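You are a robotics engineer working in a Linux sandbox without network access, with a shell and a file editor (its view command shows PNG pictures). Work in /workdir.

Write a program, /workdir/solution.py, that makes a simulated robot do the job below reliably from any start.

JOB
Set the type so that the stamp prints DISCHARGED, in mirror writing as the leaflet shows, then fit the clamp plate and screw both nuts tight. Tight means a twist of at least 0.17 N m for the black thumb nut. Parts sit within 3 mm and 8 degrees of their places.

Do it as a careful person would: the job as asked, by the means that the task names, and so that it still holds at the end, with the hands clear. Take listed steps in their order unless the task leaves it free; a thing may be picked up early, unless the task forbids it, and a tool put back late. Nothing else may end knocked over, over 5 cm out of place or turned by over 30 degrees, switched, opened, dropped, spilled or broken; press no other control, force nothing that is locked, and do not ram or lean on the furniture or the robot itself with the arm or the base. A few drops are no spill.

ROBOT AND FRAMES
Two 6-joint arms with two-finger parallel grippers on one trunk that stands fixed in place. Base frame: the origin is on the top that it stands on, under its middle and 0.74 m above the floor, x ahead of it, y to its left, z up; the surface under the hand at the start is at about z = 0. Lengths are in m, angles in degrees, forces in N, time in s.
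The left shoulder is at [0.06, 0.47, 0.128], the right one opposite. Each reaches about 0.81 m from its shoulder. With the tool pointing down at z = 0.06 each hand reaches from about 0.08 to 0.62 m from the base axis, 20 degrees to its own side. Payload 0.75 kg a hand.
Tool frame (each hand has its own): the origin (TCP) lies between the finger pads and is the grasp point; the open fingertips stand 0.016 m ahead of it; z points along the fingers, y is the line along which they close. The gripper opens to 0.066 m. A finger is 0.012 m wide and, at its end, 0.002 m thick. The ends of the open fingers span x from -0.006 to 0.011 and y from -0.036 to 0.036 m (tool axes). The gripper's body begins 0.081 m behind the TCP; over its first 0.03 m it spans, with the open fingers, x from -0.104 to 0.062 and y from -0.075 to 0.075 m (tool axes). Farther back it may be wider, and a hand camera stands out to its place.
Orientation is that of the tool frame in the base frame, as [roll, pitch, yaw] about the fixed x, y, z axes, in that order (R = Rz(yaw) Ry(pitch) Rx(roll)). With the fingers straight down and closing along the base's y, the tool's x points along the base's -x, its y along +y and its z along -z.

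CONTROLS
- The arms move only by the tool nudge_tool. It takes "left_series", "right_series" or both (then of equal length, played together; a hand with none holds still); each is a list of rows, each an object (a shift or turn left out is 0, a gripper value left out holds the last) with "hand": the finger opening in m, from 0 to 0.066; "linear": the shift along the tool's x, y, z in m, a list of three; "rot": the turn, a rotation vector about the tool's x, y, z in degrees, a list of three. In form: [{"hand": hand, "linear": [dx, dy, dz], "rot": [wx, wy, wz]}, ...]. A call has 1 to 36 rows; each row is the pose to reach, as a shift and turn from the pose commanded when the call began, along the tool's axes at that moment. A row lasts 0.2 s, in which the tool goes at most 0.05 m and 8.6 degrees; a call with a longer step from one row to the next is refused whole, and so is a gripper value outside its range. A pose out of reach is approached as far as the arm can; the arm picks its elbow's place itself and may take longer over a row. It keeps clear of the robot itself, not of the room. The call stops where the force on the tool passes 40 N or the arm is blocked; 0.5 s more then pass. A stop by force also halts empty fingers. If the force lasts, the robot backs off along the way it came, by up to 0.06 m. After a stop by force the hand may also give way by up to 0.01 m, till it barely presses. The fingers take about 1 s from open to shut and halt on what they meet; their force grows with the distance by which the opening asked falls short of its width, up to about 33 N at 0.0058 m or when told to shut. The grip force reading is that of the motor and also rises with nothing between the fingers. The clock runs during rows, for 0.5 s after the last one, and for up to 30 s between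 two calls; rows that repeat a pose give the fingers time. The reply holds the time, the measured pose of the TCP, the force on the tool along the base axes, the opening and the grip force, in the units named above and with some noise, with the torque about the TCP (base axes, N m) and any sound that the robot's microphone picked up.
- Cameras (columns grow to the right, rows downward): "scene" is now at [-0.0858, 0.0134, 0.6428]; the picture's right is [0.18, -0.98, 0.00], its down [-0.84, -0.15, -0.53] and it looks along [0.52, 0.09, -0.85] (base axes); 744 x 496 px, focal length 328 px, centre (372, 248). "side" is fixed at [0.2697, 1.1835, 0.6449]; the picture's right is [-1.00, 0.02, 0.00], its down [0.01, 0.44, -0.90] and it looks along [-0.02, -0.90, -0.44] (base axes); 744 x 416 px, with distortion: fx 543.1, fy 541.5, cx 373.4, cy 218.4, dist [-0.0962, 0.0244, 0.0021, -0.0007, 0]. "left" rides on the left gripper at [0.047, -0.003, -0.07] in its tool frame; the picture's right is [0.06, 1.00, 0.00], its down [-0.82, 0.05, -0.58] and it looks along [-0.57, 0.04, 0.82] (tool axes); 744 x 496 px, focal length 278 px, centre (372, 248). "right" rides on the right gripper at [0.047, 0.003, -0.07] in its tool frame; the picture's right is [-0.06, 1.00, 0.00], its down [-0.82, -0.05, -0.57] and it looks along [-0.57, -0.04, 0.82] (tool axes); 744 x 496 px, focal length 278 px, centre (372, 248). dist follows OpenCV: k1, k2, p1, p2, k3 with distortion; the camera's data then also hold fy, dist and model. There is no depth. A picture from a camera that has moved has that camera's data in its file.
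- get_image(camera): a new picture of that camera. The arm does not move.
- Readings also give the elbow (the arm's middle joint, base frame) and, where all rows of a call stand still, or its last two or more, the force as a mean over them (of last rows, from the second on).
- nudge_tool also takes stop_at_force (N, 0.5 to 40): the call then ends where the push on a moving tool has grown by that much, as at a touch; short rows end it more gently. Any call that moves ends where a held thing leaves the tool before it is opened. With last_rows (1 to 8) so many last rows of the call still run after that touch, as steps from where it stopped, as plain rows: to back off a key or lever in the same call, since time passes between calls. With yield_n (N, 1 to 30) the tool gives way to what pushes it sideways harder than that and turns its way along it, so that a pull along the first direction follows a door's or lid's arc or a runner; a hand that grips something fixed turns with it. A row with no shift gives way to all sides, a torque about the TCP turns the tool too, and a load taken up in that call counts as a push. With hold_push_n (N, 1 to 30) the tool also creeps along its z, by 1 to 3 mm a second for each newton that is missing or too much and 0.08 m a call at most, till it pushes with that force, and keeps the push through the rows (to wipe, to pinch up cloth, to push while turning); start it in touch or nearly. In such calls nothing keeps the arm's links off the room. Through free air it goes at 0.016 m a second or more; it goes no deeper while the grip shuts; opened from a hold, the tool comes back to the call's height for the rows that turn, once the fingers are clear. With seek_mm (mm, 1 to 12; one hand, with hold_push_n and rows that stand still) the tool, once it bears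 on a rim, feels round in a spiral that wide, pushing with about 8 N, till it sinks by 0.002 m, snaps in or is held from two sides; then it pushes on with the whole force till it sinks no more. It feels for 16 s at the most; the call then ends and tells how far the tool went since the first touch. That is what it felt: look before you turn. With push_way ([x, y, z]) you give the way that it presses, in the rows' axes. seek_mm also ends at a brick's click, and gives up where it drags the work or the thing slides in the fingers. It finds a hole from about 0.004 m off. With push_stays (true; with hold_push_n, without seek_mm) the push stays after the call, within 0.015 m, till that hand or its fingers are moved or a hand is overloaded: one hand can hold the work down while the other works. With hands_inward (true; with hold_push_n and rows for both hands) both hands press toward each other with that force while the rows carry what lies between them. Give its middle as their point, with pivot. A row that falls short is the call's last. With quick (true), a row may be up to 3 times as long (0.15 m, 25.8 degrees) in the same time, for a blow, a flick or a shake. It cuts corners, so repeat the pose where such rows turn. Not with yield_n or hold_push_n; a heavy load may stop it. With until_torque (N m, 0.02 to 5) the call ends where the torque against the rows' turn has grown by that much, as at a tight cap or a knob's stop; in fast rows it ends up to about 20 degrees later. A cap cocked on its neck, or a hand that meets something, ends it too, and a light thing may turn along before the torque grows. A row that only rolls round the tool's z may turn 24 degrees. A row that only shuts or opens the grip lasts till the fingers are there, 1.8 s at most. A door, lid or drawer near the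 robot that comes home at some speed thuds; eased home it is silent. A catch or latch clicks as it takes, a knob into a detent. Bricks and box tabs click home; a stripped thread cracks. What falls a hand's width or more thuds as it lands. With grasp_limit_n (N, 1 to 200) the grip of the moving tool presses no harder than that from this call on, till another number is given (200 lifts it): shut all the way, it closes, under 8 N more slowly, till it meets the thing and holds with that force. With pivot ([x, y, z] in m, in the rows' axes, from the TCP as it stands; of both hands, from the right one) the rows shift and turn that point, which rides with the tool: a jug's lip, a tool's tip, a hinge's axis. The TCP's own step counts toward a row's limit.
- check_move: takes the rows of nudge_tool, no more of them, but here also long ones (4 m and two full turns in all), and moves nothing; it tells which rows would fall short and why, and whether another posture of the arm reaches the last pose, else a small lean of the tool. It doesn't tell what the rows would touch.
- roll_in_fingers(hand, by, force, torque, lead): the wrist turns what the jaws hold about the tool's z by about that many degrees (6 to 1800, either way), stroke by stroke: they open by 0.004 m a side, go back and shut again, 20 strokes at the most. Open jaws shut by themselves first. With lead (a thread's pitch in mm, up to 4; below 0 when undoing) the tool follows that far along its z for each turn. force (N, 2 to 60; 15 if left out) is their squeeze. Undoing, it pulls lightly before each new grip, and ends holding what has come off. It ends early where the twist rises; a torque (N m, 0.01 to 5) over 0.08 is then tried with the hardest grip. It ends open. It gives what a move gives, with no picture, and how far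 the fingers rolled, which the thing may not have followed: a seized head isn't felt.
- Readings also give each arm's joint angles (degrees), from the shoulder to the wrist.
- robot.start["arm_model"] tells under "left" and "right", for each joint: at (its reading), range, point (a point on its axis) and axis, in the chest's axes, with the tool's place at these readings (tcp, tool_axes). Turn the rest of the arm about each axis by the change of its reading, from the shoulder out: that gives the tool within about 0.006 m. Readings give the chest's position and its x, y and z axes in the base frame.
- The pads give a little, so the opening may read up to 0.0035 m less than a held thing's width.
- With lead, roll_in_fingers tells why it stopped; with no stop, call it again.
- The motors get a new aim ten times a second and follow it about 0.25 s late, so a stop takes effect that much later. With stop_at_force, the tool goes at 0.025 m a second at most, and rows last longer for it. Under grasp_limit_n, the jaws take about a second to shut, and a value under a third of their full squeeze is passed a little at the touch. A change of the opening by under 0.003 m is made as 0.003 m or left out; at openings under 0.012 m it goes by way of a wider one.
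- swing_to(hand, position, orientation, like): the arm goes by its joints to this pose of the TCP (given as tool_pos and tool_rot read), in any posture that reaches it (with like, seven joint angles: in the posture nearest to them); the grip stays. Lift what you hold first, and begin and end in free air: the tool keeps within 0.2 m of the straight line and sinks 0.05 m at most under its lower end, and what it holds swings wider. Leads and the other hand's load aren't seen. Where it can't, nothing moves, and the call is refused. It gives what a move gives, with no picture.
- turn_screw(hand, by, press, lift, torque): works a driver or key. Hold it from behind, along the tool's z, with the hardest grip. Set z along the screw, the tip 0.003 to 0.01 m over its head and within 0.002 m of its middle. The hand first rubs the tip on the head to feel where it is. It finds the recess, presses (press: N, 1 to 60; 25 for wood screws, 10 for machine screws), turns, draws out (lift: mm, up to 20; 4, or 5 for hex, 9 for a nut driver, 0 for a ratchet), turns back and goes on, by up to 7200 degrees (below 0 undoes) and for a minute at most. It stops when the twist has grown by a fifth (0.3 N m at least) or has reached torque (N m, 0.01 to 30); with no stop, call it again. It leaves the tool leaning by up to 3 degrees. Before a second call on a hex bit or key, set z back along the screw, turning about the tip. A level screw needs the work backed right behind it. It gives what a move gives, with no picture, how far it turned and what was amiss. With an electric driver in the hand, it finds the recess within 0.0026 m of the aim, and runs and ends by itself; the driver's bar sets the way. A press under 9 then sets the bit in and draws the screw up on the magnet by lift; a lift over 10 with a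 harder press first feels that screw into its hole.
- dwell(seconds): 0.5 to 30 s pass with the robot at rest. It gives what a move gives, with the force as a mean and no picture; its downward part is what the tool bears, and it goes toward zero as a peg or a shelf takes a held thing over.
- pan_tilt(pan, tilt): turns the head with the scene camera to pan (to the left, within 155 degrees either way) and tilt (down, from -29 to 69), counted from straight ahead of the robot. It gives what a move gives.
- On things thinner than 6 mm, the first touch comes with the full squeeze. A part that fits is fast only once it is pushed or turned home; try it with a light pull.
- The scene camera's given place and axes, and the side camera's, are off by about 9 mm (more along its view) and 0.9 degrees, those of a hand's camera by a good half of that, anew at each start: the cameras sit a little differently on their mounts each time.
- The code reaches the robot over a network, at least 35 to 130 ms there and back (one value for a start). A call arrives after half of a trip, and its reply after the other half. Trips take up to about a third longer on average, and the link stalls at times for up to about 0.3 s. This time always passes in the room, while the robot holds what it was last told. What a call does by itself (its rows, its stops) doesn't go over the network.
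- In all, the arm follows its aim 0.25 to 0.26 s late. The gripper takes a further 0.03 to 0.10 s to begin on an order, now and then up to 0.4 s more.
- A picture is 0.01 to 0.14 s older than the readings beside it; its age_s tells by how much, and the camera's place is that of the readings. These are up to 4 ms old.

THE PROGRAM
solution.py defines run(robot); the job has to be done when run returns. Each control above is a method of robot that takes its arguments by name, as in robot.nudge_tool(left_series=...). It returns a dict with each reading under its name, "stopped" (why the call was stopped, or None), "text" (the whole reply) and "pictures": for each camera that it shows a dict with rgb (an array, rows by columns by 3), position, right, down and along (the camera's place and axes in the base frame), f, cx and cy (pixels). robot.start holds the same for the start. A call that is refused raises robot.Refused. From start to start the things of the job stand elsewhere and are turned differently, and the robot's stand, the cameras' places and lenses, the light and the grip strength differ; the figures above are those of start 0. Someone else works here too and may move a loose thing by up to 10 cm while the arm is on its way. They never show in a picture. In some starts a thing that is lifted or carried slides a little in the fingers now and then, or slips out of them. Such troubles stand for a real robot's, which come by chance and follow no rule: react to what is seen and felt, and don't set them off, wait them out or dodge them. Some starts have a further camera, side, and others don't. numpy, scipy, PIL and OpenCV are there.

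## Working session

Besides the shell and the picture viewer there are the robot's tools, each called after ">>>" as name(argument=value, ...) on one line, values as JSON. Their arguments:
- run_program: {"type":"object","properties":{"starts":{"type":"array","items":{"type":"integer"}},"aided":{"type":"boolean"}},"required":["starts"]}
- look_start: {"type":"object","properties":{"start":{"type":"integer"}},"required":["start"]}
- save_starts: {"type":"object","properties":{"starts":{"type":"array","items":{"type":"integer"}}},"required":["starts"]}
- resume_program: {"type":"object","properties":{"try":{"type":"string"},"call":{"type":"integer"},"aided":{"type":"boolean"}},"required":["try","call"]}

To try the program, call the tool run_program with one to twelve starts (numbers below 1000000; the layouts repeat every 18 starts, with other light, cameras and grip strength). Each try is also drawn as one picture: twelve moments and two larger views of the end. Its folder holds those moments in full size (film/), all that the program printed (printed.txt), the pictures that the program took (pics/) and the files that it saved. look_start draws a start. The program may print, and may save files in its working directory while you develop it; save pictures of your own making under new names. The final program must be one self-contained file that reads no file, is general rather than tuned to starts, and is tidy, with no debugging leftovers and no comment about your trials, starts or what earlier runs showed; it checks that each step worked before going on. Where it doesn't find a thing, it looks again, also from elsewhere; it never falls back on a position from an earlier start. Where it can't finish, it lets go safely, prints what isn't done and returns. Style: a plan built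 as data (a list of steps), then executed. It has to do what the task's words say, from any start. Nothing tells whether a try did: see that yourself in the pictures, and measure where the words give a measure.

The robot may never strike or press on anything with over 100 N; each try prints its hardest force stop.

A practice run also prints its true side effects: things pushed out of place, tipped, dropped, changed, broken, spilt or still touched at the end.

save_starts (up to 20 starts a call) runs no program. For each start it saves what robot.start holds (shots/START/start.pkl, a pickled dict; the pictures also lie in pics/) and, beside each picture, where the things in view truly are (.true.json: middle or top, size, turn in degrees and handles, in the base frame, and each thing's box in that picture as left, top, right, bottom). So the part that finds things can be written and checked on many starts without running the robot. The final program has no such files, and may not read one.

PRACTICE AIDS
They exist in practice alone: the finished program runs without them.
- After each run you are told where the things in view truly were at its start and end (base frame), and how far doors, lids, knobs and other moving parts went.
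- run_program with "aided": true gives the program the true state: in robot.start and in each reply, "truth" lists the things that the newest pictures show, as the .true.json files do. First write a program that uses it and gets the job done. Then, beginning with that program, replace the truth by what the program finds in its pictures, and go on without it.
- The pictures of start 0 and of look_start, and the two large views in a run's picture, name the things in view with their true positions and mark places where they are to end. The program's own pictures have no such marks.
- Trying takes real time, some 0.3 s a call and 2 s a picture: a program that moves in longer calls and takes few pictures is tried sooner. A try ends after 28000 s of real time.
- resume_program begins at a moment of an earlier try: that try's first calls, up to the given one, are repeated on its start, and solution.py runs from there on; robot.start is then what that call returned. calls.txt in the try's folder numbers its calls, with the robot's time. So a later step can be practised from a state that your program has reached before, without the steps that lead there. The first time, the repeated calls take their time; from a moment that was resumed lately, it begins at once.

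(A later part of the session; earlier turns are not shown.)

```bash
cd /workdir && cat parts/a_geometry.py parts/b_*.py
```

```text
"""Sets the stamp's type to DISCHARGED, fits the clamp plate and screws both nuts tight.

Lengths are in mm. Poses are 4 x 4 matrices in the board frame: its origin lies on the table under the
middle of the holder, x points to the leaflet, y along the holder to the robot's left, z up.
The arms' readings are some degrees off, so each arm first calibrates itself against the board's edges
with its own camera. Every loose part is then found, taken and placed by what the hand cameras show.
"""
import copy
import functools
import itertools

import cv2
import numpy as np
from numpy.linalg import inv, norm
from scipy.spatial.transform import Rotation

WORD = "DISCHARGED"
SIDES = ("left", "right")

BOARD_TOP = 10.0
BOARD_X, BOARD_Y = (-115.0, 155.0), 330.0
POCKETS = [(x, s * y) for x in (45, -55) for y in (180, 235, 290) for s in (1, -1)]
SLOT_PITCH, SLOT_FLOOR, SLOT_RIM = 13.48, 72.0, 80.2
STUD_Y, COLLAR_TOP, PLATE_TOP, STUD_TOP = 98.0, 81.2, 86.2, 95.0
FINGER_TIP = 15.25
DOWN = np.diag([-1.0, 1.0, -1.0, 1.0])


class Failed(Exception):
    """A step, or one attempt at it, did not work."""


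# ---------------------------------------------------------------- poses

def shift(x=0.0, y=0.0, z=0.0):
    pose = np.eye(4)
    pose[:3, 3] = x, y, z
    return pose


def exp6(twist):
    """The pose for a shift and a rotation vector."""
    pose = shift(*twist[:3])
    pose[:3, :3] = cv2.Rodrigues(np.array(twist[3:], float))[0]
    return pose


def log6(pose):
    return np.r_[pose[:3, 3], Rotation.from_matrix(pose[:3, :3]).as_rotvec()]


def turn(x=0.0, y=0.0, z=0.0):
    """The pose for a rotation vector in degrees."""
    return exp6(np.radians([0, 0, 0, x, y, z]))


def hanging(x, y, z, yaw=0.0, pitch=0.0):
    """A tool pose with the fingers down. At yaw 0 the camera is on the robot's side, at -90 on its left."""
    return shift(x, y, z) @ turn(z=yaw) @ DOWN @ turn(y=pitch)


def frame(origin, axes):
    pose = shift(*origin)
    pose[:3, :3] = Rotation.from_matrix(np.transpose(axes)).as_matrix()
    return pose


def apply(pose, points):
    return np.asarray(points, float) @ pose[:3, :3].T + pose[:3, 3]


def skew(v):
    return np.array([[0, -v[2], v[1]], [v[2], 0, -v[0]], [-v[1], v[0], 0]])


def adjoint(pose):
    """Carries a twist from the pose's own frame into the frame that it is given in."""
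    carry = np.kron(np.eye(2), pose[:3, :3])
    carry[:3, 3:] = skew(pose[:3, 3]) @ pose[:3, :3]
    return carry


def spread(mm, degrees):
    """A covariance of twists from standard deviations, one for all three axes or one for each."""
    return np.diag(np.r_[np.ones(3) * mm, np.ones(3) * np.radians(degrees)] ** 2)


def heading(pose, axis=0):
    return np.degrees(np.arctan2(pose[1, axis], pose[0, axis]))


def lean(pose):
    """The angle in degrees between the pose's z and the vertical."""
    return np.degrees(np.arccos(np.clip(pose[2, 2], -1, 1)))


def apart(pose, other):
    """How far two poses are apart, a degree counting like 1.75 mm."""
    return norm(log6(inv(pose) @ other) * (1, 1, 1, 100, 100, 100))


def wrap(degrees, period=360):
    return (degrees + period / 2) % period - period / 2


# ---------------------------------------------------------------- edge models and pictures

def box(x, y, z, paint=1):
    return [min(x), min(y), min(z), max(x), max(y), max(z), paint]


def line(start, end, count):
    """Sample points and their tangents along a straight edge."""
    start, end = np.array(start, float), np.array(end, float)
    points = start + (end - start) * (np.arange(count)[:, None] + 0.5) / count
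    return np.c_[points, np.tile((end - start) / norm(end - start), (count, 1))]


def ring(x, y, z, radius, count=12):
    angle = np.arange(count) * 2 * np.pi / count
    cos, sin = np.cos(angle), np.sin(angle)
    return np.c_[x + radius * cos, y + radius * sin, z + 0 * cos, -sin, cos, 0 * cos]


def hidden(boxes, eye, points):
    """Which of the points lie behind one of the boxes."""
    ray = eye - points
    ray = np.where(abs(ray) < 1e-6, 1e-6, ray)[:, None]
    near = (boxes[:, :3] + 0.05 - points[:, None]) / ray
    far = (boxes[:, 3:6] - 0.05 - points[:, None]) / ray
    enter, leave = np.minimum(near, far).max(2), np.maximum(near, far).min(2)
    return ((enter < leave) & (leave > 0) & (enter < 1)).any(1)


class Solid:
    """A thing made of boxes, with sample points on its creases, its paint borders and further curves."""

    def __init__(self, boxes, curves=(), step=3.0):
        self.boxes = np.array(boxes, float).reshape(-1, 7)
        samples = np.vstack([self.creases(step), *curves])
        self.points, self.tangents = samples[:, :3], samples[:, 3:]

    def creases(self, step):
        samples = [np.zeros((0, 6))]
        for corners, axis, i, j in itertools.product(self.boxes, range(3), (0, 3), (0, 3)):
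            start = np.roll([corners[axis], corners[(axis + 1) % 3 + i], corners[(axis + 2) % 3 + j]], axis)
            length = corners[axis + 3] - corners[axis]
            if length > 1.3 * step:
                count = int(length / (step if length < 200 else 2 * step))
                samples.append(line(start, start + np.eye(3)[axis] * length, count))
        samples = np.vstack(samples)
        u, v = (0.3 * np.roll(samples[:, 3:], k, 1) for k in (1, 2))
        around = [samples[:, None, :3] + (a * u + b * v)[:, None] for a in (1, -1) for b in (1, -1)]
        paints = np.sort([(((p > self.boxes[:, :3]) & (p < self.boxes[:, 3:6])).all(2) * self.boxes[:, 6])
                          .max(1, initial=0) for p in around], 0)
        filled = (paints > 0).sum(0)
        samples = samples[(filled % 2 == 1) | ((filled == 2) & (paints[2] != paints[3]))]
        return samples[np.unique(np.round(samples[:, :3] / 0.8), axis=0, return_index=True)[1]]


def holder_boxes():
    return ([box((-20.7, 20.7), (-111.8, 111.8), (56, 66), 3), box((-18.8, 18.8), (-109.7, 109.7), (66, 71.8), 5)]
            + [box((s * 11.8, s * 15.6), (-70, 70), (71.8, SLOT_RIM), 4) for s in (1, -1)]
            + [box((-11.8, 11.8), k * SLOT_PITCH + np.array([-0.65, 0.65]), (71.8, 79.8), 6) for k in range(-5, 6)])


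def board_boxes():
    boxes = [box(BOARD_X, (-BOARD_Y, BOARD_Y), (0, 9.9)), box((-107.5, 147.5), (-322.5, 322.5), (9, BOARD_TOP), 2)]
    for (x, y), s in itertools.product(POCKETS, (1, -1)):
        boxes += [box((x + s * 11.9, x + s * 14.6), (y - 9.1, y + 9.1), (10, 13)),
                  box((x - 11.9, x + 11.9), (y + s * 6.4, y + s * 9.1), (10, 13))]
    for s in (1, -1):
        boxes += [box((-29.8, 29.8), (s * 73.2, s * 116.7), (10, 56)),
                  box((-21.7, 21.7), (s * 112.7, s * 116.7), (56, 63.7)),
                  box((21.7, 29.8), (s * 73.2, s * 116.7), (56, 63.7)),
                  box((-21.7, -29.8), (s * 73.2, s * 116.7), (56, 63.7))]
    return boxes


def finger_solid(opening):
    """The outline of both fingers as their own camera sees it, in the tool frame."""
    edges = (((9.64, 4.01, 10), (14.05, 13.78, -12), 12), ((8, 0, FINGER_TIP), (-1, 0, FINGER_TIP), 8),
             ((-3.11, 0.49, 10), (-23.13, 6.07, -45), 20))
    return Solid([], [line(*((x, s * (y + opening / 2), z) for x, y, z in ends), count)
                      for *ends, count in edges for s in (1, -1)])


STUD_RINGS = [ring(0, s * STUD_Y, z, r) for s in (1, -1) for z, r in ((COLLAR_TOP, 7.9), (STUD_TOP, 2))]
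HOLDER = Solid(holder_boxes(), STUD_RINGS, step=2)
BOARD = Solid(board_boxes() + holder_boxes(), STUD_RINGS)
FINGER_SHADE = [(8.6, 0, FINGER_TIP), (9, 1.7, FINGER_TIP), (16.3, 19, -23.5), (16.5, 30, -28), (17, 160, -28),
                (-60, 160, -70), (-36, 6, -70), (-23, 5.5, -45), (-1.2, 0, FINGER_TIP)]


class View:
    """A picture with its camera's pose."""

    def __init__(self, rgb, focal, pose):
        self.rgb, self.focal, self.pose = rgb, focal, pose
        self.size = np.array(rgb.shape[1::-1])
        self.free = np.ones(rgb.shape[:2], np.uint8)
        smooth = cv2.GaussianBlur(rgb.astype(np.float32), (0, 0), 0.7)
        vivid = 2 * smooth - smooth.mean(2, keepdims=True)
        self.gradient = [cv2.Sobel(vivid, -1, 1 - k, k, ksize=1) / 2 for k in (0, 1)]
        self.edge_maps, self.layers = {}, None

    def project(self, points):
        return self.pixels(apply(inv(self.pose), points))

    def pixels(self, local):
        return local[..., :2] / np.maximum(local[..., 2:], 1) * self.focal + (self.size - 1) / 2

    def on_level(self, pixel, z):
        """The point at height z that a pixel shows."""
        ray = self.pose[:3, :3] @ np.r_[pixel - (self.size - 1) / 2, self.focal]
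        return self.pose[:3, 3] + ray * (z - self.pose[2, 3]) / min(ray[2], -1e-3)

    def shows(self, pixels):
        inside = ((pixels > 4) & (pixels < self.size - 5)).all(-1)
        column, row = np.moveaxis(np.clip(pixels, 0, self.size - 1).astype(int), -1, 0)
        return inside & (self.free[row, column] > 0)

    def cover(self, outline, margin=4):
        """Leaves the polygon out of all later measurements."""
        corners = [np.round(outline).astype(np.int32)]
        cv2.fillPoly(self.free, corners, 0)
        cv2.polylines(self.free, corners, True, 0, 2 * margin)

    def without(self, parts):
        """This view with the parts left out."""
        view = copy.copy(self)
        view.free = self.free.copy()
        for part in parts:
            if (apply(inv(self.pose), part.corners)[:, 2] > 5).all():
                view.cover(cv2.convexHull(np.float32(self.project(part.corners)))[:, 0], 3)
        return view

    def edges(self, solid, pose):
        """The solid's visible edge samples: their points, pixels and normals in the picture."""
        to_camera = inv(self.pose) @ pose
        local = apply(to_camera, solid.points)
        pixels = self.pixels(local)
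        along = self.pixels(local + solid.tangents @ to_camera[:3, :3].T) - pixels
        length = norm(along, axis=1)
        keep = np.flatnonzero((local[:, 2] > 20) & self.shows(pixels) & (length * local[:, 2] > 0.3 * self.focal))
        keep = keep[~hidden(solid.boxes, inv(to_camera)[:3, 3], solid.points[keep])]
        normals = along[keep, ::-1] / length[keep, None] * (1, -1)
        cells = np.round(np.c_[pixels[keep] / 2, abs(normals[:, 0]) * 1.5]) @ (4096, 4, 1)
        apart = np.unique(cells, return_index=True)[1]
        return solid.points[keep[apart]], pixels[keep[apart]], normals[apart]

    def peaks(self, pixels, normals, reach):
        """Offsets and weights of the strongest edges that cross each normal."""
        step = 0.5 if reach < 8 else 1.0
        offsets = np.arange(-reach, reach + 0.01, step)
        tangents = normals[:, ::-1] * (-1, 1)
        grid = (pixels[:, None, None] + offsets[:, None, None] * normals[:, None, None]
                + np.arange(-2, 3)[:, None] * tangents[:, None, None]).astype(np.float32)
        gx, gy = (cv2.remap(g, grid.reshape(len(pixels), -1, 2), None, cv2.INTER_LINEAR)
                  .reshape(len(pixels), -1, 5, 3).mean(2) for g in self.gradient)
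        across, along = (np.sqrt(((gx * d[:, :1, None] + gy * d[:, 1:, None]) ** 2).mean(2))
                         for d in (normals, tangents))
        before, here, after = across[:, :-2], across[:, 1:-1], across[:, 2:]
        strength = np.maximum(here - 1.5 * along[:, 1:-1], 0) * ((here > before) & (here >= after))
        place = offsets[1:-1] + step / 2 * (before - after) / np.minimum(before - 2 * here + after, -1e-6)
        best = np.argsort(-strength, 1)[:, :4]
        strength, place = (np.take_along_axis(a, best, 1) for a in (strength, place))
        weight = strength ** 2 / (strength ** 2 + 36) * np.sqrt(strength / (strength[:, :1] + 1e-6))
        return np.where(strength > 0, place, 0), weight

    def edge_map(self, blur):
        """How much of an edge there is near each pixel, for eight directions."""
        if blur not in self.edge_maps:
            gx, gy = self.gradient
            xx, xy, yy = (gx * gx).mean(2), (gx * gy).mean(2), (gy * gy).mean(2)
            maps = []
            for angle in np.arange(8) * np.pi / 8:
                cos, sin = np.float32([np.cos(angle), np.sin(angle)])
                across = np.maximum(xx * cos * cos + 2 * xy * cos * sin + yy * sin * sin, 0)
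                edge = np.maximum(np.sqrt(across) - 1.5 * np.sqrt(np.maximum(xx + yy - across, 0)), 0) ** 2
                edge = edge / (edge + 36) * self.free
                maps.append(cv2.GaussianBlur(edge, (0, 0), blur) - cv2.GaussianBlur(edge, (0, 0), 4 * blur))
            self.edge_maps[blur] = np.array(maps)
        return self.edge_maps[blur]


def scan(solid, view, pose, moves, blur=2):
    """The best of the poses move @ pose by the edges under the solid's outline, with its score."""
    points, _, normals = view.edges(solid, pose)
    if len(points) < 10:
        return -1.0, pose
    some = slice(None, None, 1 + len(points) // 300)
    direction = np.round(np.arctan2(normals[some, 1], normals[some, 0]) / np.pi * 8).astype(int) % 8
    to_camera = (inv(view.pose) @ moves @ pose).astype(np.float32)
    local = points[some].astype(np.float32) @ to_camera[:, :3, :3].transpose(0, 2, 1) + to_camera[:, None, :3, 3]
    pixels = np.clip(view.pixels(local) + 0.5, 0, view.size - 1).astype(int)
    scores = view.edge_map(blur)[direction, pixels[..., 1], pixels[..., 0]].mean(1)
    return scores.max(), moves[scores.argmax()] @ pose


def shifts(*ranges):
    """All shifts of a grid, as an array of poses."""
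    grid = np.stack(np.meshgrid(*ranges), -1).reshape(-1, 3)
    moves = np.tile(np.eye(4), (len(grid), 1, 1))
    moves[:, :3, 3] = grid
    return moves


WIDE = ((16, 6), (12, 4), (8, 3), (4, 1.5), (3, 0.8), (3, 0.6))
NEAR, FINE = WIDE[2:], WIDE[3:]


def fit(sightings, pose, covariance, stages=NEAR, expected=None):
    """Moves a pose till the edges of each (solid, view) lie on those in the picture.

    Gives the pose, the share of edges that were found, and the information that the pictures hold on it.
    """
    expected = pose if expected is None else expected
    prior = inv(covariance)
    for reach, sigma in stages:
        rows = []
        for solid, view in sightings:
            points, pixels, normals = view.edges(solid, pose)
            if len(points):
                to_camera = inv(view.pose) @ pose
                local = apply(to_camera, points)
                slope = np.c_[normals, -(normals * local[:, :2]).sum(1) / local[:, 2]] * view.focal / local[:, 2:]
                slope = slope @ to_camera[:3, :3]
                rows.append((np.c_[slope, np.cross(points, slope)], *view.peaks(pixels, normals, reach)))
        if sum(len(row[0]) for row in rows) < 10:
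            return pose, 0.0, np.zeros((6, 6))
        jacobian, places, weights = (np.vstack(column) for column in zip(*rows))
        twist, pull = np.zeros(6), prior @ log6(inv(pose) @ expected)
        for _ in range(8):
            match = weights * np.exp(-0.5 * ((places - (jacobian @ twist)[:, None]) / sigma) ** 2)
            match /= match.sum(1, keepdims=True) + 0.15
            found, trust = match.sum(1), 0.1 / sigma ** 2
            information = trust * jacobian.T @ (jacobian * found[:, None])
            twist = np.linalg.solve(information + prior, trust * jacobian.T @ (match * places).sum(1) + pull)
        pose = pose @ exp6(twist)
    return pose, found.mean(), information


def lock_board(view):
    """Finds the board in a hand camera's picture whose pose may be several degrees off."""
    def about_camera(move):
        return view.pose @ move @ inv(view.pose)

    angles = np.arange(-9, 9.1, 0.5)
    moves = about_camera(np.array([turn(x, y) for x in angles for y in angles]))
    guesses = [scan(BOARD, view, about_camera(shift(z=z) @ turn(z=roll)), moves)
               for roll in range(-6, 7, 2) for z in (-18, 0, 18)]
    guesses.sort(key=lambda guess: -guess[0])
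    return max((fit([(BOARD, view)], guess, spread(40, 6), WIDE) for _, guess in guesses[:4]), key=lambda f: f[1])


def board_in_scene(picture):
    """The board's pose in the robot's base frame from the scene camera, with its score."""
    camera = frame(1000 * np.array(picture["position"]), [picture[k] for k in ("right", "down", "along")])
    view = View(picture["rgb"], picture["f"], camera)
    moves = shifts(np.arange(-150, 151, 5), np.arange(-150, 151, 5), 0)
    guesses = [scan(BOARD, view, shift(260, 20) @ turn(z=yaw), moves) for yaw in range(-24, 25, 2)]
    guesses.sort(key=lambda guess: -guess[0])
    return max((fit([(BOARD, view)], guess, spread(10, 1)) for _, guess in guesses[:3]), key=lambda f: f[1])[:2]
```

```bash
cd /workdir && cat parts/c_arm.py
```

```text
# ---------------------------------------------------------------- one arm

JOINTS = [0, 1, 3, 4, 5, 6]
CAMERA_NOISE = spread((0.4, 0.4, 0.6), (0.2, 0.2, 0.12))
JOINT_NOISE = np.radians([0.12, 0.2, 0.2, 0.15, 0.15, 0.2])
TRAVEL_Z = 150.0


class Arm:
    """An arm with its camera. The true tool pose is base @ chain(readings + offsets)."""

    def __init__(self, robot, side):
        self.robot, self.side = robot, side
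        model, chest = robot.start["arm_model"][side], np.array(robot.start["chest position"])
        self.rest = np.radians(model["at"])[JOINTS]
        self.limits = np.radians(model["range"])[JOINTS].T
        self.pivots = 1000 * (np.array(model["point"])[JOINTS] + chest)
        self.axes = np.array([axis / norm(axis) for axis in np.array(model["axis"])[JOINTS]])
        self.rest_pose = frame(1000 * (model["tcp"] + chest), model["tool_axes"])
        self.base, self.offsets = np.eye(4), np.zeros(6)
        self.handedness = np.sign(self.chain(self.rest)[1][5, 5])
        self.read(robot.start)
        picture = robot.start["pictures"][side]
        camera = frame(1000 * np.array(picture["position"]), [picture[k] for k in ("right", "down", "along")])
        self.mount = inv(self.chain(self.q)[0]) @ camera
        self.mount_prior = self.mount, inv(spread(6, 0.7))
        self.base_prior = self.base
        self.sightings, self.finger_sightings = [], []
        self.lag, self.known_reach = np.zeros((2, 6)), {}
        self.lose_command()

    # kinematics

    def chain(self, q):
        """The tool pose for these joint angles, and each joint's twist in the tool frame."""
        pose, twists = np.eye(4), []
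        for axis, pivot, angle in zip(self.axes, self.pivots, q - self.rest):
            direction = pose[:3, :3] @ axis
            twists.append(np.r_[skew(apply(pose, pivot)) @ direction, direction])
            joint = exp6(np.r_[0, 0, 0, axis * angle])
            joint[:3, 3] = pivot - joint[:3, :3] @ pivot
            pose = pose @ joint
        pose = pose @ self.rest_pose
        return pose, adjoint(inv(pose)) @ np.transpose(twists)

    def unchain(self, pose, q):
        """The joint angles near q for a tool pose, or None."""
        for _ in range(25):
            reached, jacobian = self.chain(q)
            step = np.linalg.lstsq(jacobian, log6(inv(reached) @ pose), rcond=None)[0]
            q = q + step * min(1.0, 0.4 / (abs(step).max() + 1e-12))
            if abs(step).max() < 1e-5:
                return q
        return None

    def tool_at(self, q):
        return self.base @ self.chain(q + self.offsets)[0]

    @property
    def tool(self):
        return self.tool_at(self.q)

    @property
    def shoulder(self):
        return apply(self.base, self.pivots[1])

    def solve(self, pose, margin=4.0):
        """The joint readings for a tool pose with the elbow up and bent, or None."""
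        local = inv(self.base) @ pose
        way = local[:3, 3] - 200 * local[:3, 2] - self.pivots[1]
        if norm(way) > 598:
            return None
        seed = np.array([np.arctan2(way[1], way[0]) * self.axes[0, 2], 0.3, 1.4, 0, 1.3, 0])
        seed[5] = log6(inv(self.chain(seed)[0]) @ local)[5] * self.handedness
        q = self.unchain(local, seed)
        if q is None:
            return None
        q = wrap(q - self.offsets, 2 * np.pi)
        inside = (q > self.limits[0] + np.radians(margin)) & (q < self.limits[1] - np.radians(margin))
        return q if inside.all() and abs(q[3]) < 1.9 and q[4] > 0.2 else None

    def joints_for(self, pose):
        q = self.solve(pose, margin=-1)
        if q is None:
            raise Failed(f"a pose is out of the {self.side} arm's reach")
        return q

    # moving

    def read(self, reply):
        def reading(name):
            return np.array(reply[f"{self.side}_{name}"], float)

        pose = shift(*1000 * reading("tool_pos"))
        pose[:3, :3] = Rotation.from_euler("xyz", reading("tool_rot"), degrees=True).as_matrix()
        angles = np.radians(reading("joint angles"))[JOINTS]
        finer = self.unchain(pose, angles)
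        self.q = finer if finer is not None and abs(finer - angles).max() < 0.01 else angles
        self.opening = 1000 * float(reading("gripper_width"))
        self.force = self.base[:3, :3] @ reading("wrist_force")
        return reply

    def aim_for(self, q, ways=0):
        """The command that brings the joints to q against weight and friction, each moving up (1) or down (-1)."""
        reach = norm((self.chain(q)[0][:3, 3] - self.pivots[1])[:2]) / 1000
        hang = np.radians([0, 2.3 * reach - 0.1, 0.55, 0, 0, 0]) + self.lag.mean(0)
        friction = np.radians([0.3, 0.1 + 1.4 * reach, 0.5, 0.18, 0.2, 0.38]) + (self.lag[0] - self.lag[1]) / 2
        return np.clip(q - hang + ways * np.maximum(friction, 0), self.limits[0] + 0.01, self.limits[1] - 0.01)

    def synchronise(self):
        """Commands the last aim outright, in free air, so that the rows' origin is known."""
        orientation = Rotation.from_matrix(self.command[:3, :3]).as_euler("xyz", degrees=True)
        try:
            self.read(self.robot.swing_to(hand=self.side, position=(self.command[:3, 3] / 1000).tolist(),
                                          orientation=orientation.tolist(),
                                          like=np.insert(np.degrees(self.aim), 2, 0).tolist()))
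            self.adrift = False
        except self.robot.Refused:
            pass

    def lose_command(self):
        """Guesses the commanded pose after a call in which the robot chose it."""
        self.aim = self.aim_for(self.q)
        self.command, self.adrift = self.chain(self.aim)[0], True

    def relax(self):
        """Ends a push, so that the tool stays where it is when it lets go."""
        self.lose_command()
        self.synchronise()

    def rows(self, aims):
        rows, last = [], np.zeros(3)
        for aim in aims:
            step = log6(inv(self.command) @ self.chain(aim)[0])
            other_way = step[3:] * (1 - 2 * np.pi / (norm(step[3:]) + 1e-9))
            last = min(step[3:], other_way, key=lambda rotation: norm(rotation - last))
            rows.append({"linear": (step[:3] / 1000).tolist(), "rot": np.degrees(last).tolist()})
        return rows

    def play(self, aims, opening=None, **options):
        """Sends joint commands as rows. Gives why the robot stopped, or None."""
        for first in range(0, len(aims), 36):
            rows = self.rows(aims[first:first + 36])
            if opening is not None:
                rows[0]["hand"] = float(np.clip(opening, 0, 66)) / 1000
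            stopped = self.read(self.robot.nudge_tool(**{f"{self.side}_series": rows}, **options))["stopped"]
            self.aim = aims[first:first + 36][-1]
            self.command = self.chain(self.aim)[0]
            if stopped or "hold_push_n" in options:
                self.lose_command()
                return stopped
        return None

    def path(self, start, end, step):
        """Joint readings from start to end, the tool going evenly in height and in distance from the shoulder."""
        first, last = self.tool_at(start), self.tool_at(end)
        ends = np.array([first[:3, 3], last[:3, 3]]) - self.shoulder
        radii = norm(ends[:, :2], axis=1)
        bearings = np.unwrap(np.arctan2(ends[:, 1], ends[:, 0]))
        length = norm([np.diff(radii), np.diff(ends[:, 2]), np.diff(bearings) * radii.max()])
        rotation = log6(inv(first) @ last) * (0, 0, 0, 1, 1, 1)
        direct = norm(rotation) < 1.4 and abs(end - start)[5] < 2.6
        swing = norm(rotation) if direct else abs(end - start)[[0, 3, 5]].sum()
        count = int(max(length / step, swing / np.radians(min(step, 6)))) + 1
        readings = [start]
        for share in np.arange(1, count + 1) / count:
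            q = start + (end - start) * share
            radius, bearing, height = (np.interp(share, (0, 1), v) for v in (radii, bearings, ends[:, 2]))
            pose = first @ exp6(rotation * share) if direct else self.tool_at(q)
            pose[:3, 3] = self.shoulder + (radius * np.cos(bearing), radius * np.sin(bearing), height)
            exact = self.unchain(inv(self.base) @ pose, readings[-1] + self.offsets)
            readings.append(q if exact is None else exact - self.offsets)
        return readings[1:]

    def follow(self, readings, opening=None, **options):
        """Leads the joints through these readings, each commanded ahead by its friction."""
        aims = [self.aim_for(q, np.clip((q - before) * len(readings) / np.radians(0.08), -1, 1))
                for before, q in zip([self.q] + readings, readings)]
        if opening is not None:
            aims += aims[-1:] * (2 + int(abs(opening - self.opening) / 12) - len(aims))
        return self.play(aims, opening, **options)

    def route(self, poses, step):
        readings = [self.q]
        for pose in poses:
            readings += self.path(readings[-1], self.joints_for(pose), step)
        return readings[1:]

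    def move(self, *poses, step=25.0, opening=None):
        """Moves through free air, through each of the poses."""
        readings = [self.q] + self.route(poses, step)
        stopped = self.follow(readings[1:], opening)
        if stopped or norm(self.tool[:3, 3] - poses[-1][:3, 3]) > 20:
            self.lose_command()
            raise Failed(f"the {self.side} arm did not get through: {stopped}")
        if self.adrift:
            self.synchronise()
        else:
            self.learn_lag(readings[-1], readings[-1] - readings[-2], 0.15)

    def learn_lag(self, goal, change, rate):
        """Follows load and friction by where the joints came to rest, on their way down and on their way up."""
        share = np.array([change < 0, change > 0]) + 0.4 * np.array([change > 0, change < 0])
        step = rate * share * (abs(change) > 2e-4) * np.clip(self.q - goal, -0.02, 0.02)
        self.lag = np.clip(self.lag + step, -0.01, 0.01)

    def lower(self, pose, step=3.0, force=14):
        """Moves slowly to a pose at which something may be touched. Gives how far above it the tool is."""
        self.follow(self.route([pose], step), stop_at_force=force)
        return self.tool[2, 3] - pose[2, 3]

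    def sink(self, z):
        """Lowers the tool to this height straight from where it rests. Gives how far above it the tool is."""
        return self.lower(shift(z=z - self.tool[2, 3]) @ self.tool, step=2)

    def touch(self, z):
        """Lowers the tool till its load bears on something at about this height. Gives how far above it that is."""
        pose = shift(z=z - self.tool[2, 3]) @ self.tool
        for depth in (2, 3.5, 5, 6.5, 8):
            if self.lower(shift(z=-depth) @ pose, step=2, force=10) > 2.6 or self.adrift or self.force[2] > 6:
                break
        return self.tool[2, 3] - z

    def seek(self, width, push):
        """Feels round in a spiral, pushing down. Gives whether the held part sank or could not be moved aside."""
        before, down = self.tool, inv(self.base @ self.command)[:3, :3] @ (0, 0, -1)
        self.play([self.aim] * 3, hold_push_n=push, seek_mm=width, push_way=down.tolist())
        way = (self.tool - before)[:3, 3]
        self.relax()
        return way[2] < -1.3 or norm(way[:2]) < 1.5

    def over(self, pose):
        """A reachable pose above this one, high enough to pass over everything, with the tool hanging straighter."""
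        tilt, outward = np.cross(pose[:3, 2], (0, 0, -1)), np.cross(pose[:3, 3] - self.shoulder, (0, 0, 1))
        straighten = tilt / (norm(tilt) + 1e-9) * (180 - lean(pose))
        shares = (1, 0.7, 0.35, 0) if lean(pose) < 155 else (0, 1)
        for stretch, share, roll in itertools.product((0, 8, 16), shares, (0, 12, -12, 30, -30)):
            leaning = turn(*outward / norm(outward) * stretch) @ turn(*straighten * share)
            rotation = leaning @ shift(*-pose[:3, 3]) @ pose @ turn(z=roll)
            above = shift(*pose[:2, 3], max(pose[2, 3], TRAVEL_Z)) @ rotation
            if self.solve(above, margin=1) is not None:
                return above
        return None

    def clear_of_robot(self, pose):
        """Whether the gripper keeps its distance from the arm's own foot and from the scene camera's post."""
        body = apply(inv(self.base) @ pose, BODY_POINTS)
        from_foot = np.hypot(norm((body - self.pivots[1])[:, :2], axis=1), 2 * np.maximum(body[:, 2] - 90, 0))
        return (from_foot.min() > 94 and norm(body[:, :2], axis=1).min() > 40
                and norm((pose[:3, 3] - self.shoulder)[:2]) > 125)

    def reaches(self, pose):
        """Whether the tool can come down to this pose from above."""
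        key = (pose[:3] * (50, 50, 50, 0.5)).round().astype(int).tobytes()
        if key not in self.known_reach:
            self.known_reach[key] = (self.clear_of_robot(pose) and self.solve(pose) is not None
                                     and self.solve(shift(z=55) @ pose, 2) is not None and self.over(pose) is not None)
        return self.known_reach[key]

    def vias(self, pose):
        """The poses by which the tool gets to this one."""
        here = self.tool
        if apart(here, pose) < 30:
            return [pose]
        overs = [self.over(end) for end in (here, pose)]
        return [above for above in overs if above is not None] + [pose]

    def travel(self, pose, opening=None):
        self.move(*self.vias(pose), opening=opening)

    def allows(self, *poses):
        """Whether the robot would go there by way of these poses without coming too near itself."""
        readings = self.route(self.vias(poses[0]) + list(poses[1:]), 40)
        rows = self.rows(readings[::-1 - len(readings) // 30][::-1])
        return "every row is in reach" in self.robot.check_move(**{f"{self.side}_series": rows})["text"]

    def settle(self, pose, mm=(0.5, 0.5, 1.0), degrees=1.0, point=(0, 0, 0), tries=8):
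        """Brings a point of the tool within these tolerances of where the pose has it, moving few joints."""
        weights = 1 / np.sqrt(np.diag(spread(mm, degrees)))
        goal = pose @ shift(*point)
        for attempt in range(tries + 1):
            error = weights * log6(inv(self.tool @ shift(*point)) @ goal)
            if abs(error).max() < 1 or attempt == tries:
                return abs(error).max() < 1
            jacobian = weights[:, None] * (adjoint(inv(shift(*point))) @ self.chain(self.q + self.offsets)[1])
            choices = []
            for moving in list(itertools.product((False, True), repeat=6))[1:]:
                part = jacobian * moving
                change = np.linalg.lstsq(part, error, rcond=1e-6)[0]
                choices.append((norm(error - part @ change) ** 2 + 0.2 * norm(part * JOINT_NOISE) ** 2, change))
            change = min(choices, key=lambda choice: choice[0])[1]
            wanted = self.q + change
            if self.play([self.aim_for(wanted, np.sign(np.round(change, 6)))] * 2):
                raise Failed(f"the {self.side} arm was stopped")
            self.learn_lag(wanted, change, 0.3)

    def grip(self, opening, **options):
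        """Moves only the fingers."""
        self.play([self.aim] * 4, opening, **options)
        return self.opening

    def roll(self, q):
        """The last joint's angle in degrees, counted about the tool's z."""
        return np.degrees(q[5]) * self.handedness

    def twist(self, roll, step=8.4, **options):
        """Turns the last joint alone to this roll. Gives why the robot stopped, or None."""
        degrees = roll - self.roll(self.q)
        change, count = np.eye(6)[5] * np.radians(degrees) * self.handedness, int(abs(degrees) / step) + 1
        return self.play([self.aim + change * k / count for k in range(1, count + 1)], **options)

    # looking

    def snap(self):
        picture = self.robot.get_image(camera=self.side)["pictures"][self.side]
        view = View(picture["rgb"], picture["f"], self.tool @ self.mount)
        view.q, view.opening = self.q, self.opening
        return view

    def place(self, view, parts=(), lost=False):
        """Masks the fingers and corrects the view's pose, and the calibration, by the board's edges."""
        tool = self.tool_at(view.q)
        view.pose = tool @ self.mount
        for s in (1, -1):
            view.cover(view.project(apply(tool, (FINGER_SHADE + np.array([0, view.opening / 2, 0])) * (1, s, 1))))
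        carry = adjoint(view.pose)
        if lost:
            board, view.score, information = lock_board(view)
        else:
            jacobian = self.camera_jacobian(view.q)[1]
            doubt = carry @ (jacobian @ self.covariance @ jacobian.T + CAMERA_NOISE) @ carry.T
            board, view.score, information = fit([(BOARD, view.without(parts))], np.eye(4), 2 * doubt,
                                                 WIDE if len(self.sightings) < 8 else NEAR)
        if view.score > 0.5:
            view.pose = inv(board) @ view.pose
            information = inv(inv(carry.T @ information @ carry + 1e-4 * np.eye(6)) + CAMERA_NOISE)
            self.sightings.append((view.q, view.pose, information))
            self.calibrate()
        view.tool = view.pose @ inv(self.mount)
        return view

    def camera_jacobian(self, q):
        """The camera's pose and its twists for changes of the base, the joint offsets and the mount."""
        pose, twists = self.chain(q + self.offsets)
        jacobian = np.c_[adjoint(inv(pose @ self.mount)), adjoint(inv(self.mount)) @ twists, np.eye(6)]
        return self.base @ pose @ self.mount, jacobian

    def calibrate(self):
        """Fits base, joint offsets and camera mount to all camera poses that were measured."""
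        prior, self.known_reach = np.zeros((18, 18)), {}
        prior[:6, :6], prior[12:, 12:] = inv(spread((20, 20, 8), (0.7, 0.7, 1.5))), self.mount_prior[1]
        prior[6:12, 6:12] = np.eye(6) / np.radians(2.5) ** 2
        for lenience in (1e6, 1e4, 400, 50, 12, 12) if len(self.sightings) < 10 else (12,):
            total = prior.copy()
            pull = prior @ np.r_[log6(inv(self.base) @ self.base_prior), -self.offsets,
                                 log6(inv(self.mount) @ self.mount_prior[0])]
            for q, camera, information in self.sightings[:30] + self.sightings[30:][-60:]:
                model, jacobian = self.camera_jacobian(q)
                miss = log6(inv(model) @ camera)
                weighted = jacobian.T @ information / (1 + miss @ information @ miss / lenience)
                total += weighted @ jacobian
                pull += weighted @ miss
            self.covariance = inv(total)
            change = self.covariance @ pull
            self.base, self.mount = self.base @ exp6(change[:6]), self.mount @ exp6(change[12:])
            self.offsets = self.offsets + change[6:12]

    def between_jaws(self, view):
        """The view in the tool frame, with all that lies between the jaws in sight."""
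        inner = copy.copy(view)
        inner.pose, inner.free, inner.edge_maps = self.mount, view.free.copy(), {}
        room = list(itertools.product((-14, 14), (-view.opening / 2 - 1.5, view.opening / 2 + 1.5), (-8, 40)))
        cv2.fillConvexPoly(inner.free, cv2.convexHull(inner.project(room).astype(np.int32)), 1)
        return inner

    def see_fingers(self, views):
        """Measures the camera's mount by the fingers' dark outline in pictures with one opening."""
        brightest = np.max([view.rgb for view in views], 0)
        outline = View(np.minimum(brightest.mean(2, keepdims=True), 130).repeat(3, 2), views[0].focal,
                       self.finger_sightings[0][1].pose if self.finger_sightings else self.mount)
        fingers = finger_solid(views[0].opening)
        self.finger_sightings.append((fingers, outline))
        guess = scan(fingers, outline, np.eye(4), shifts(*[np.arange(-16, 16.1, 1.3)] * 3))[1]
        carry = adjoint(outline.pose)
        tool, score, information = fit(self.finger_sightings, guess, carry @ spread(6, 0.7) @ carry.T,
                                       expected=np.eye(4))
        if score > 0.6:
            self.mount = inv(tool) @ outline.pose
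            self.mount_prior = self.mount, carry.T @ information @ carry + inv(spread(6, 0.7))
        return score > 0.6
```

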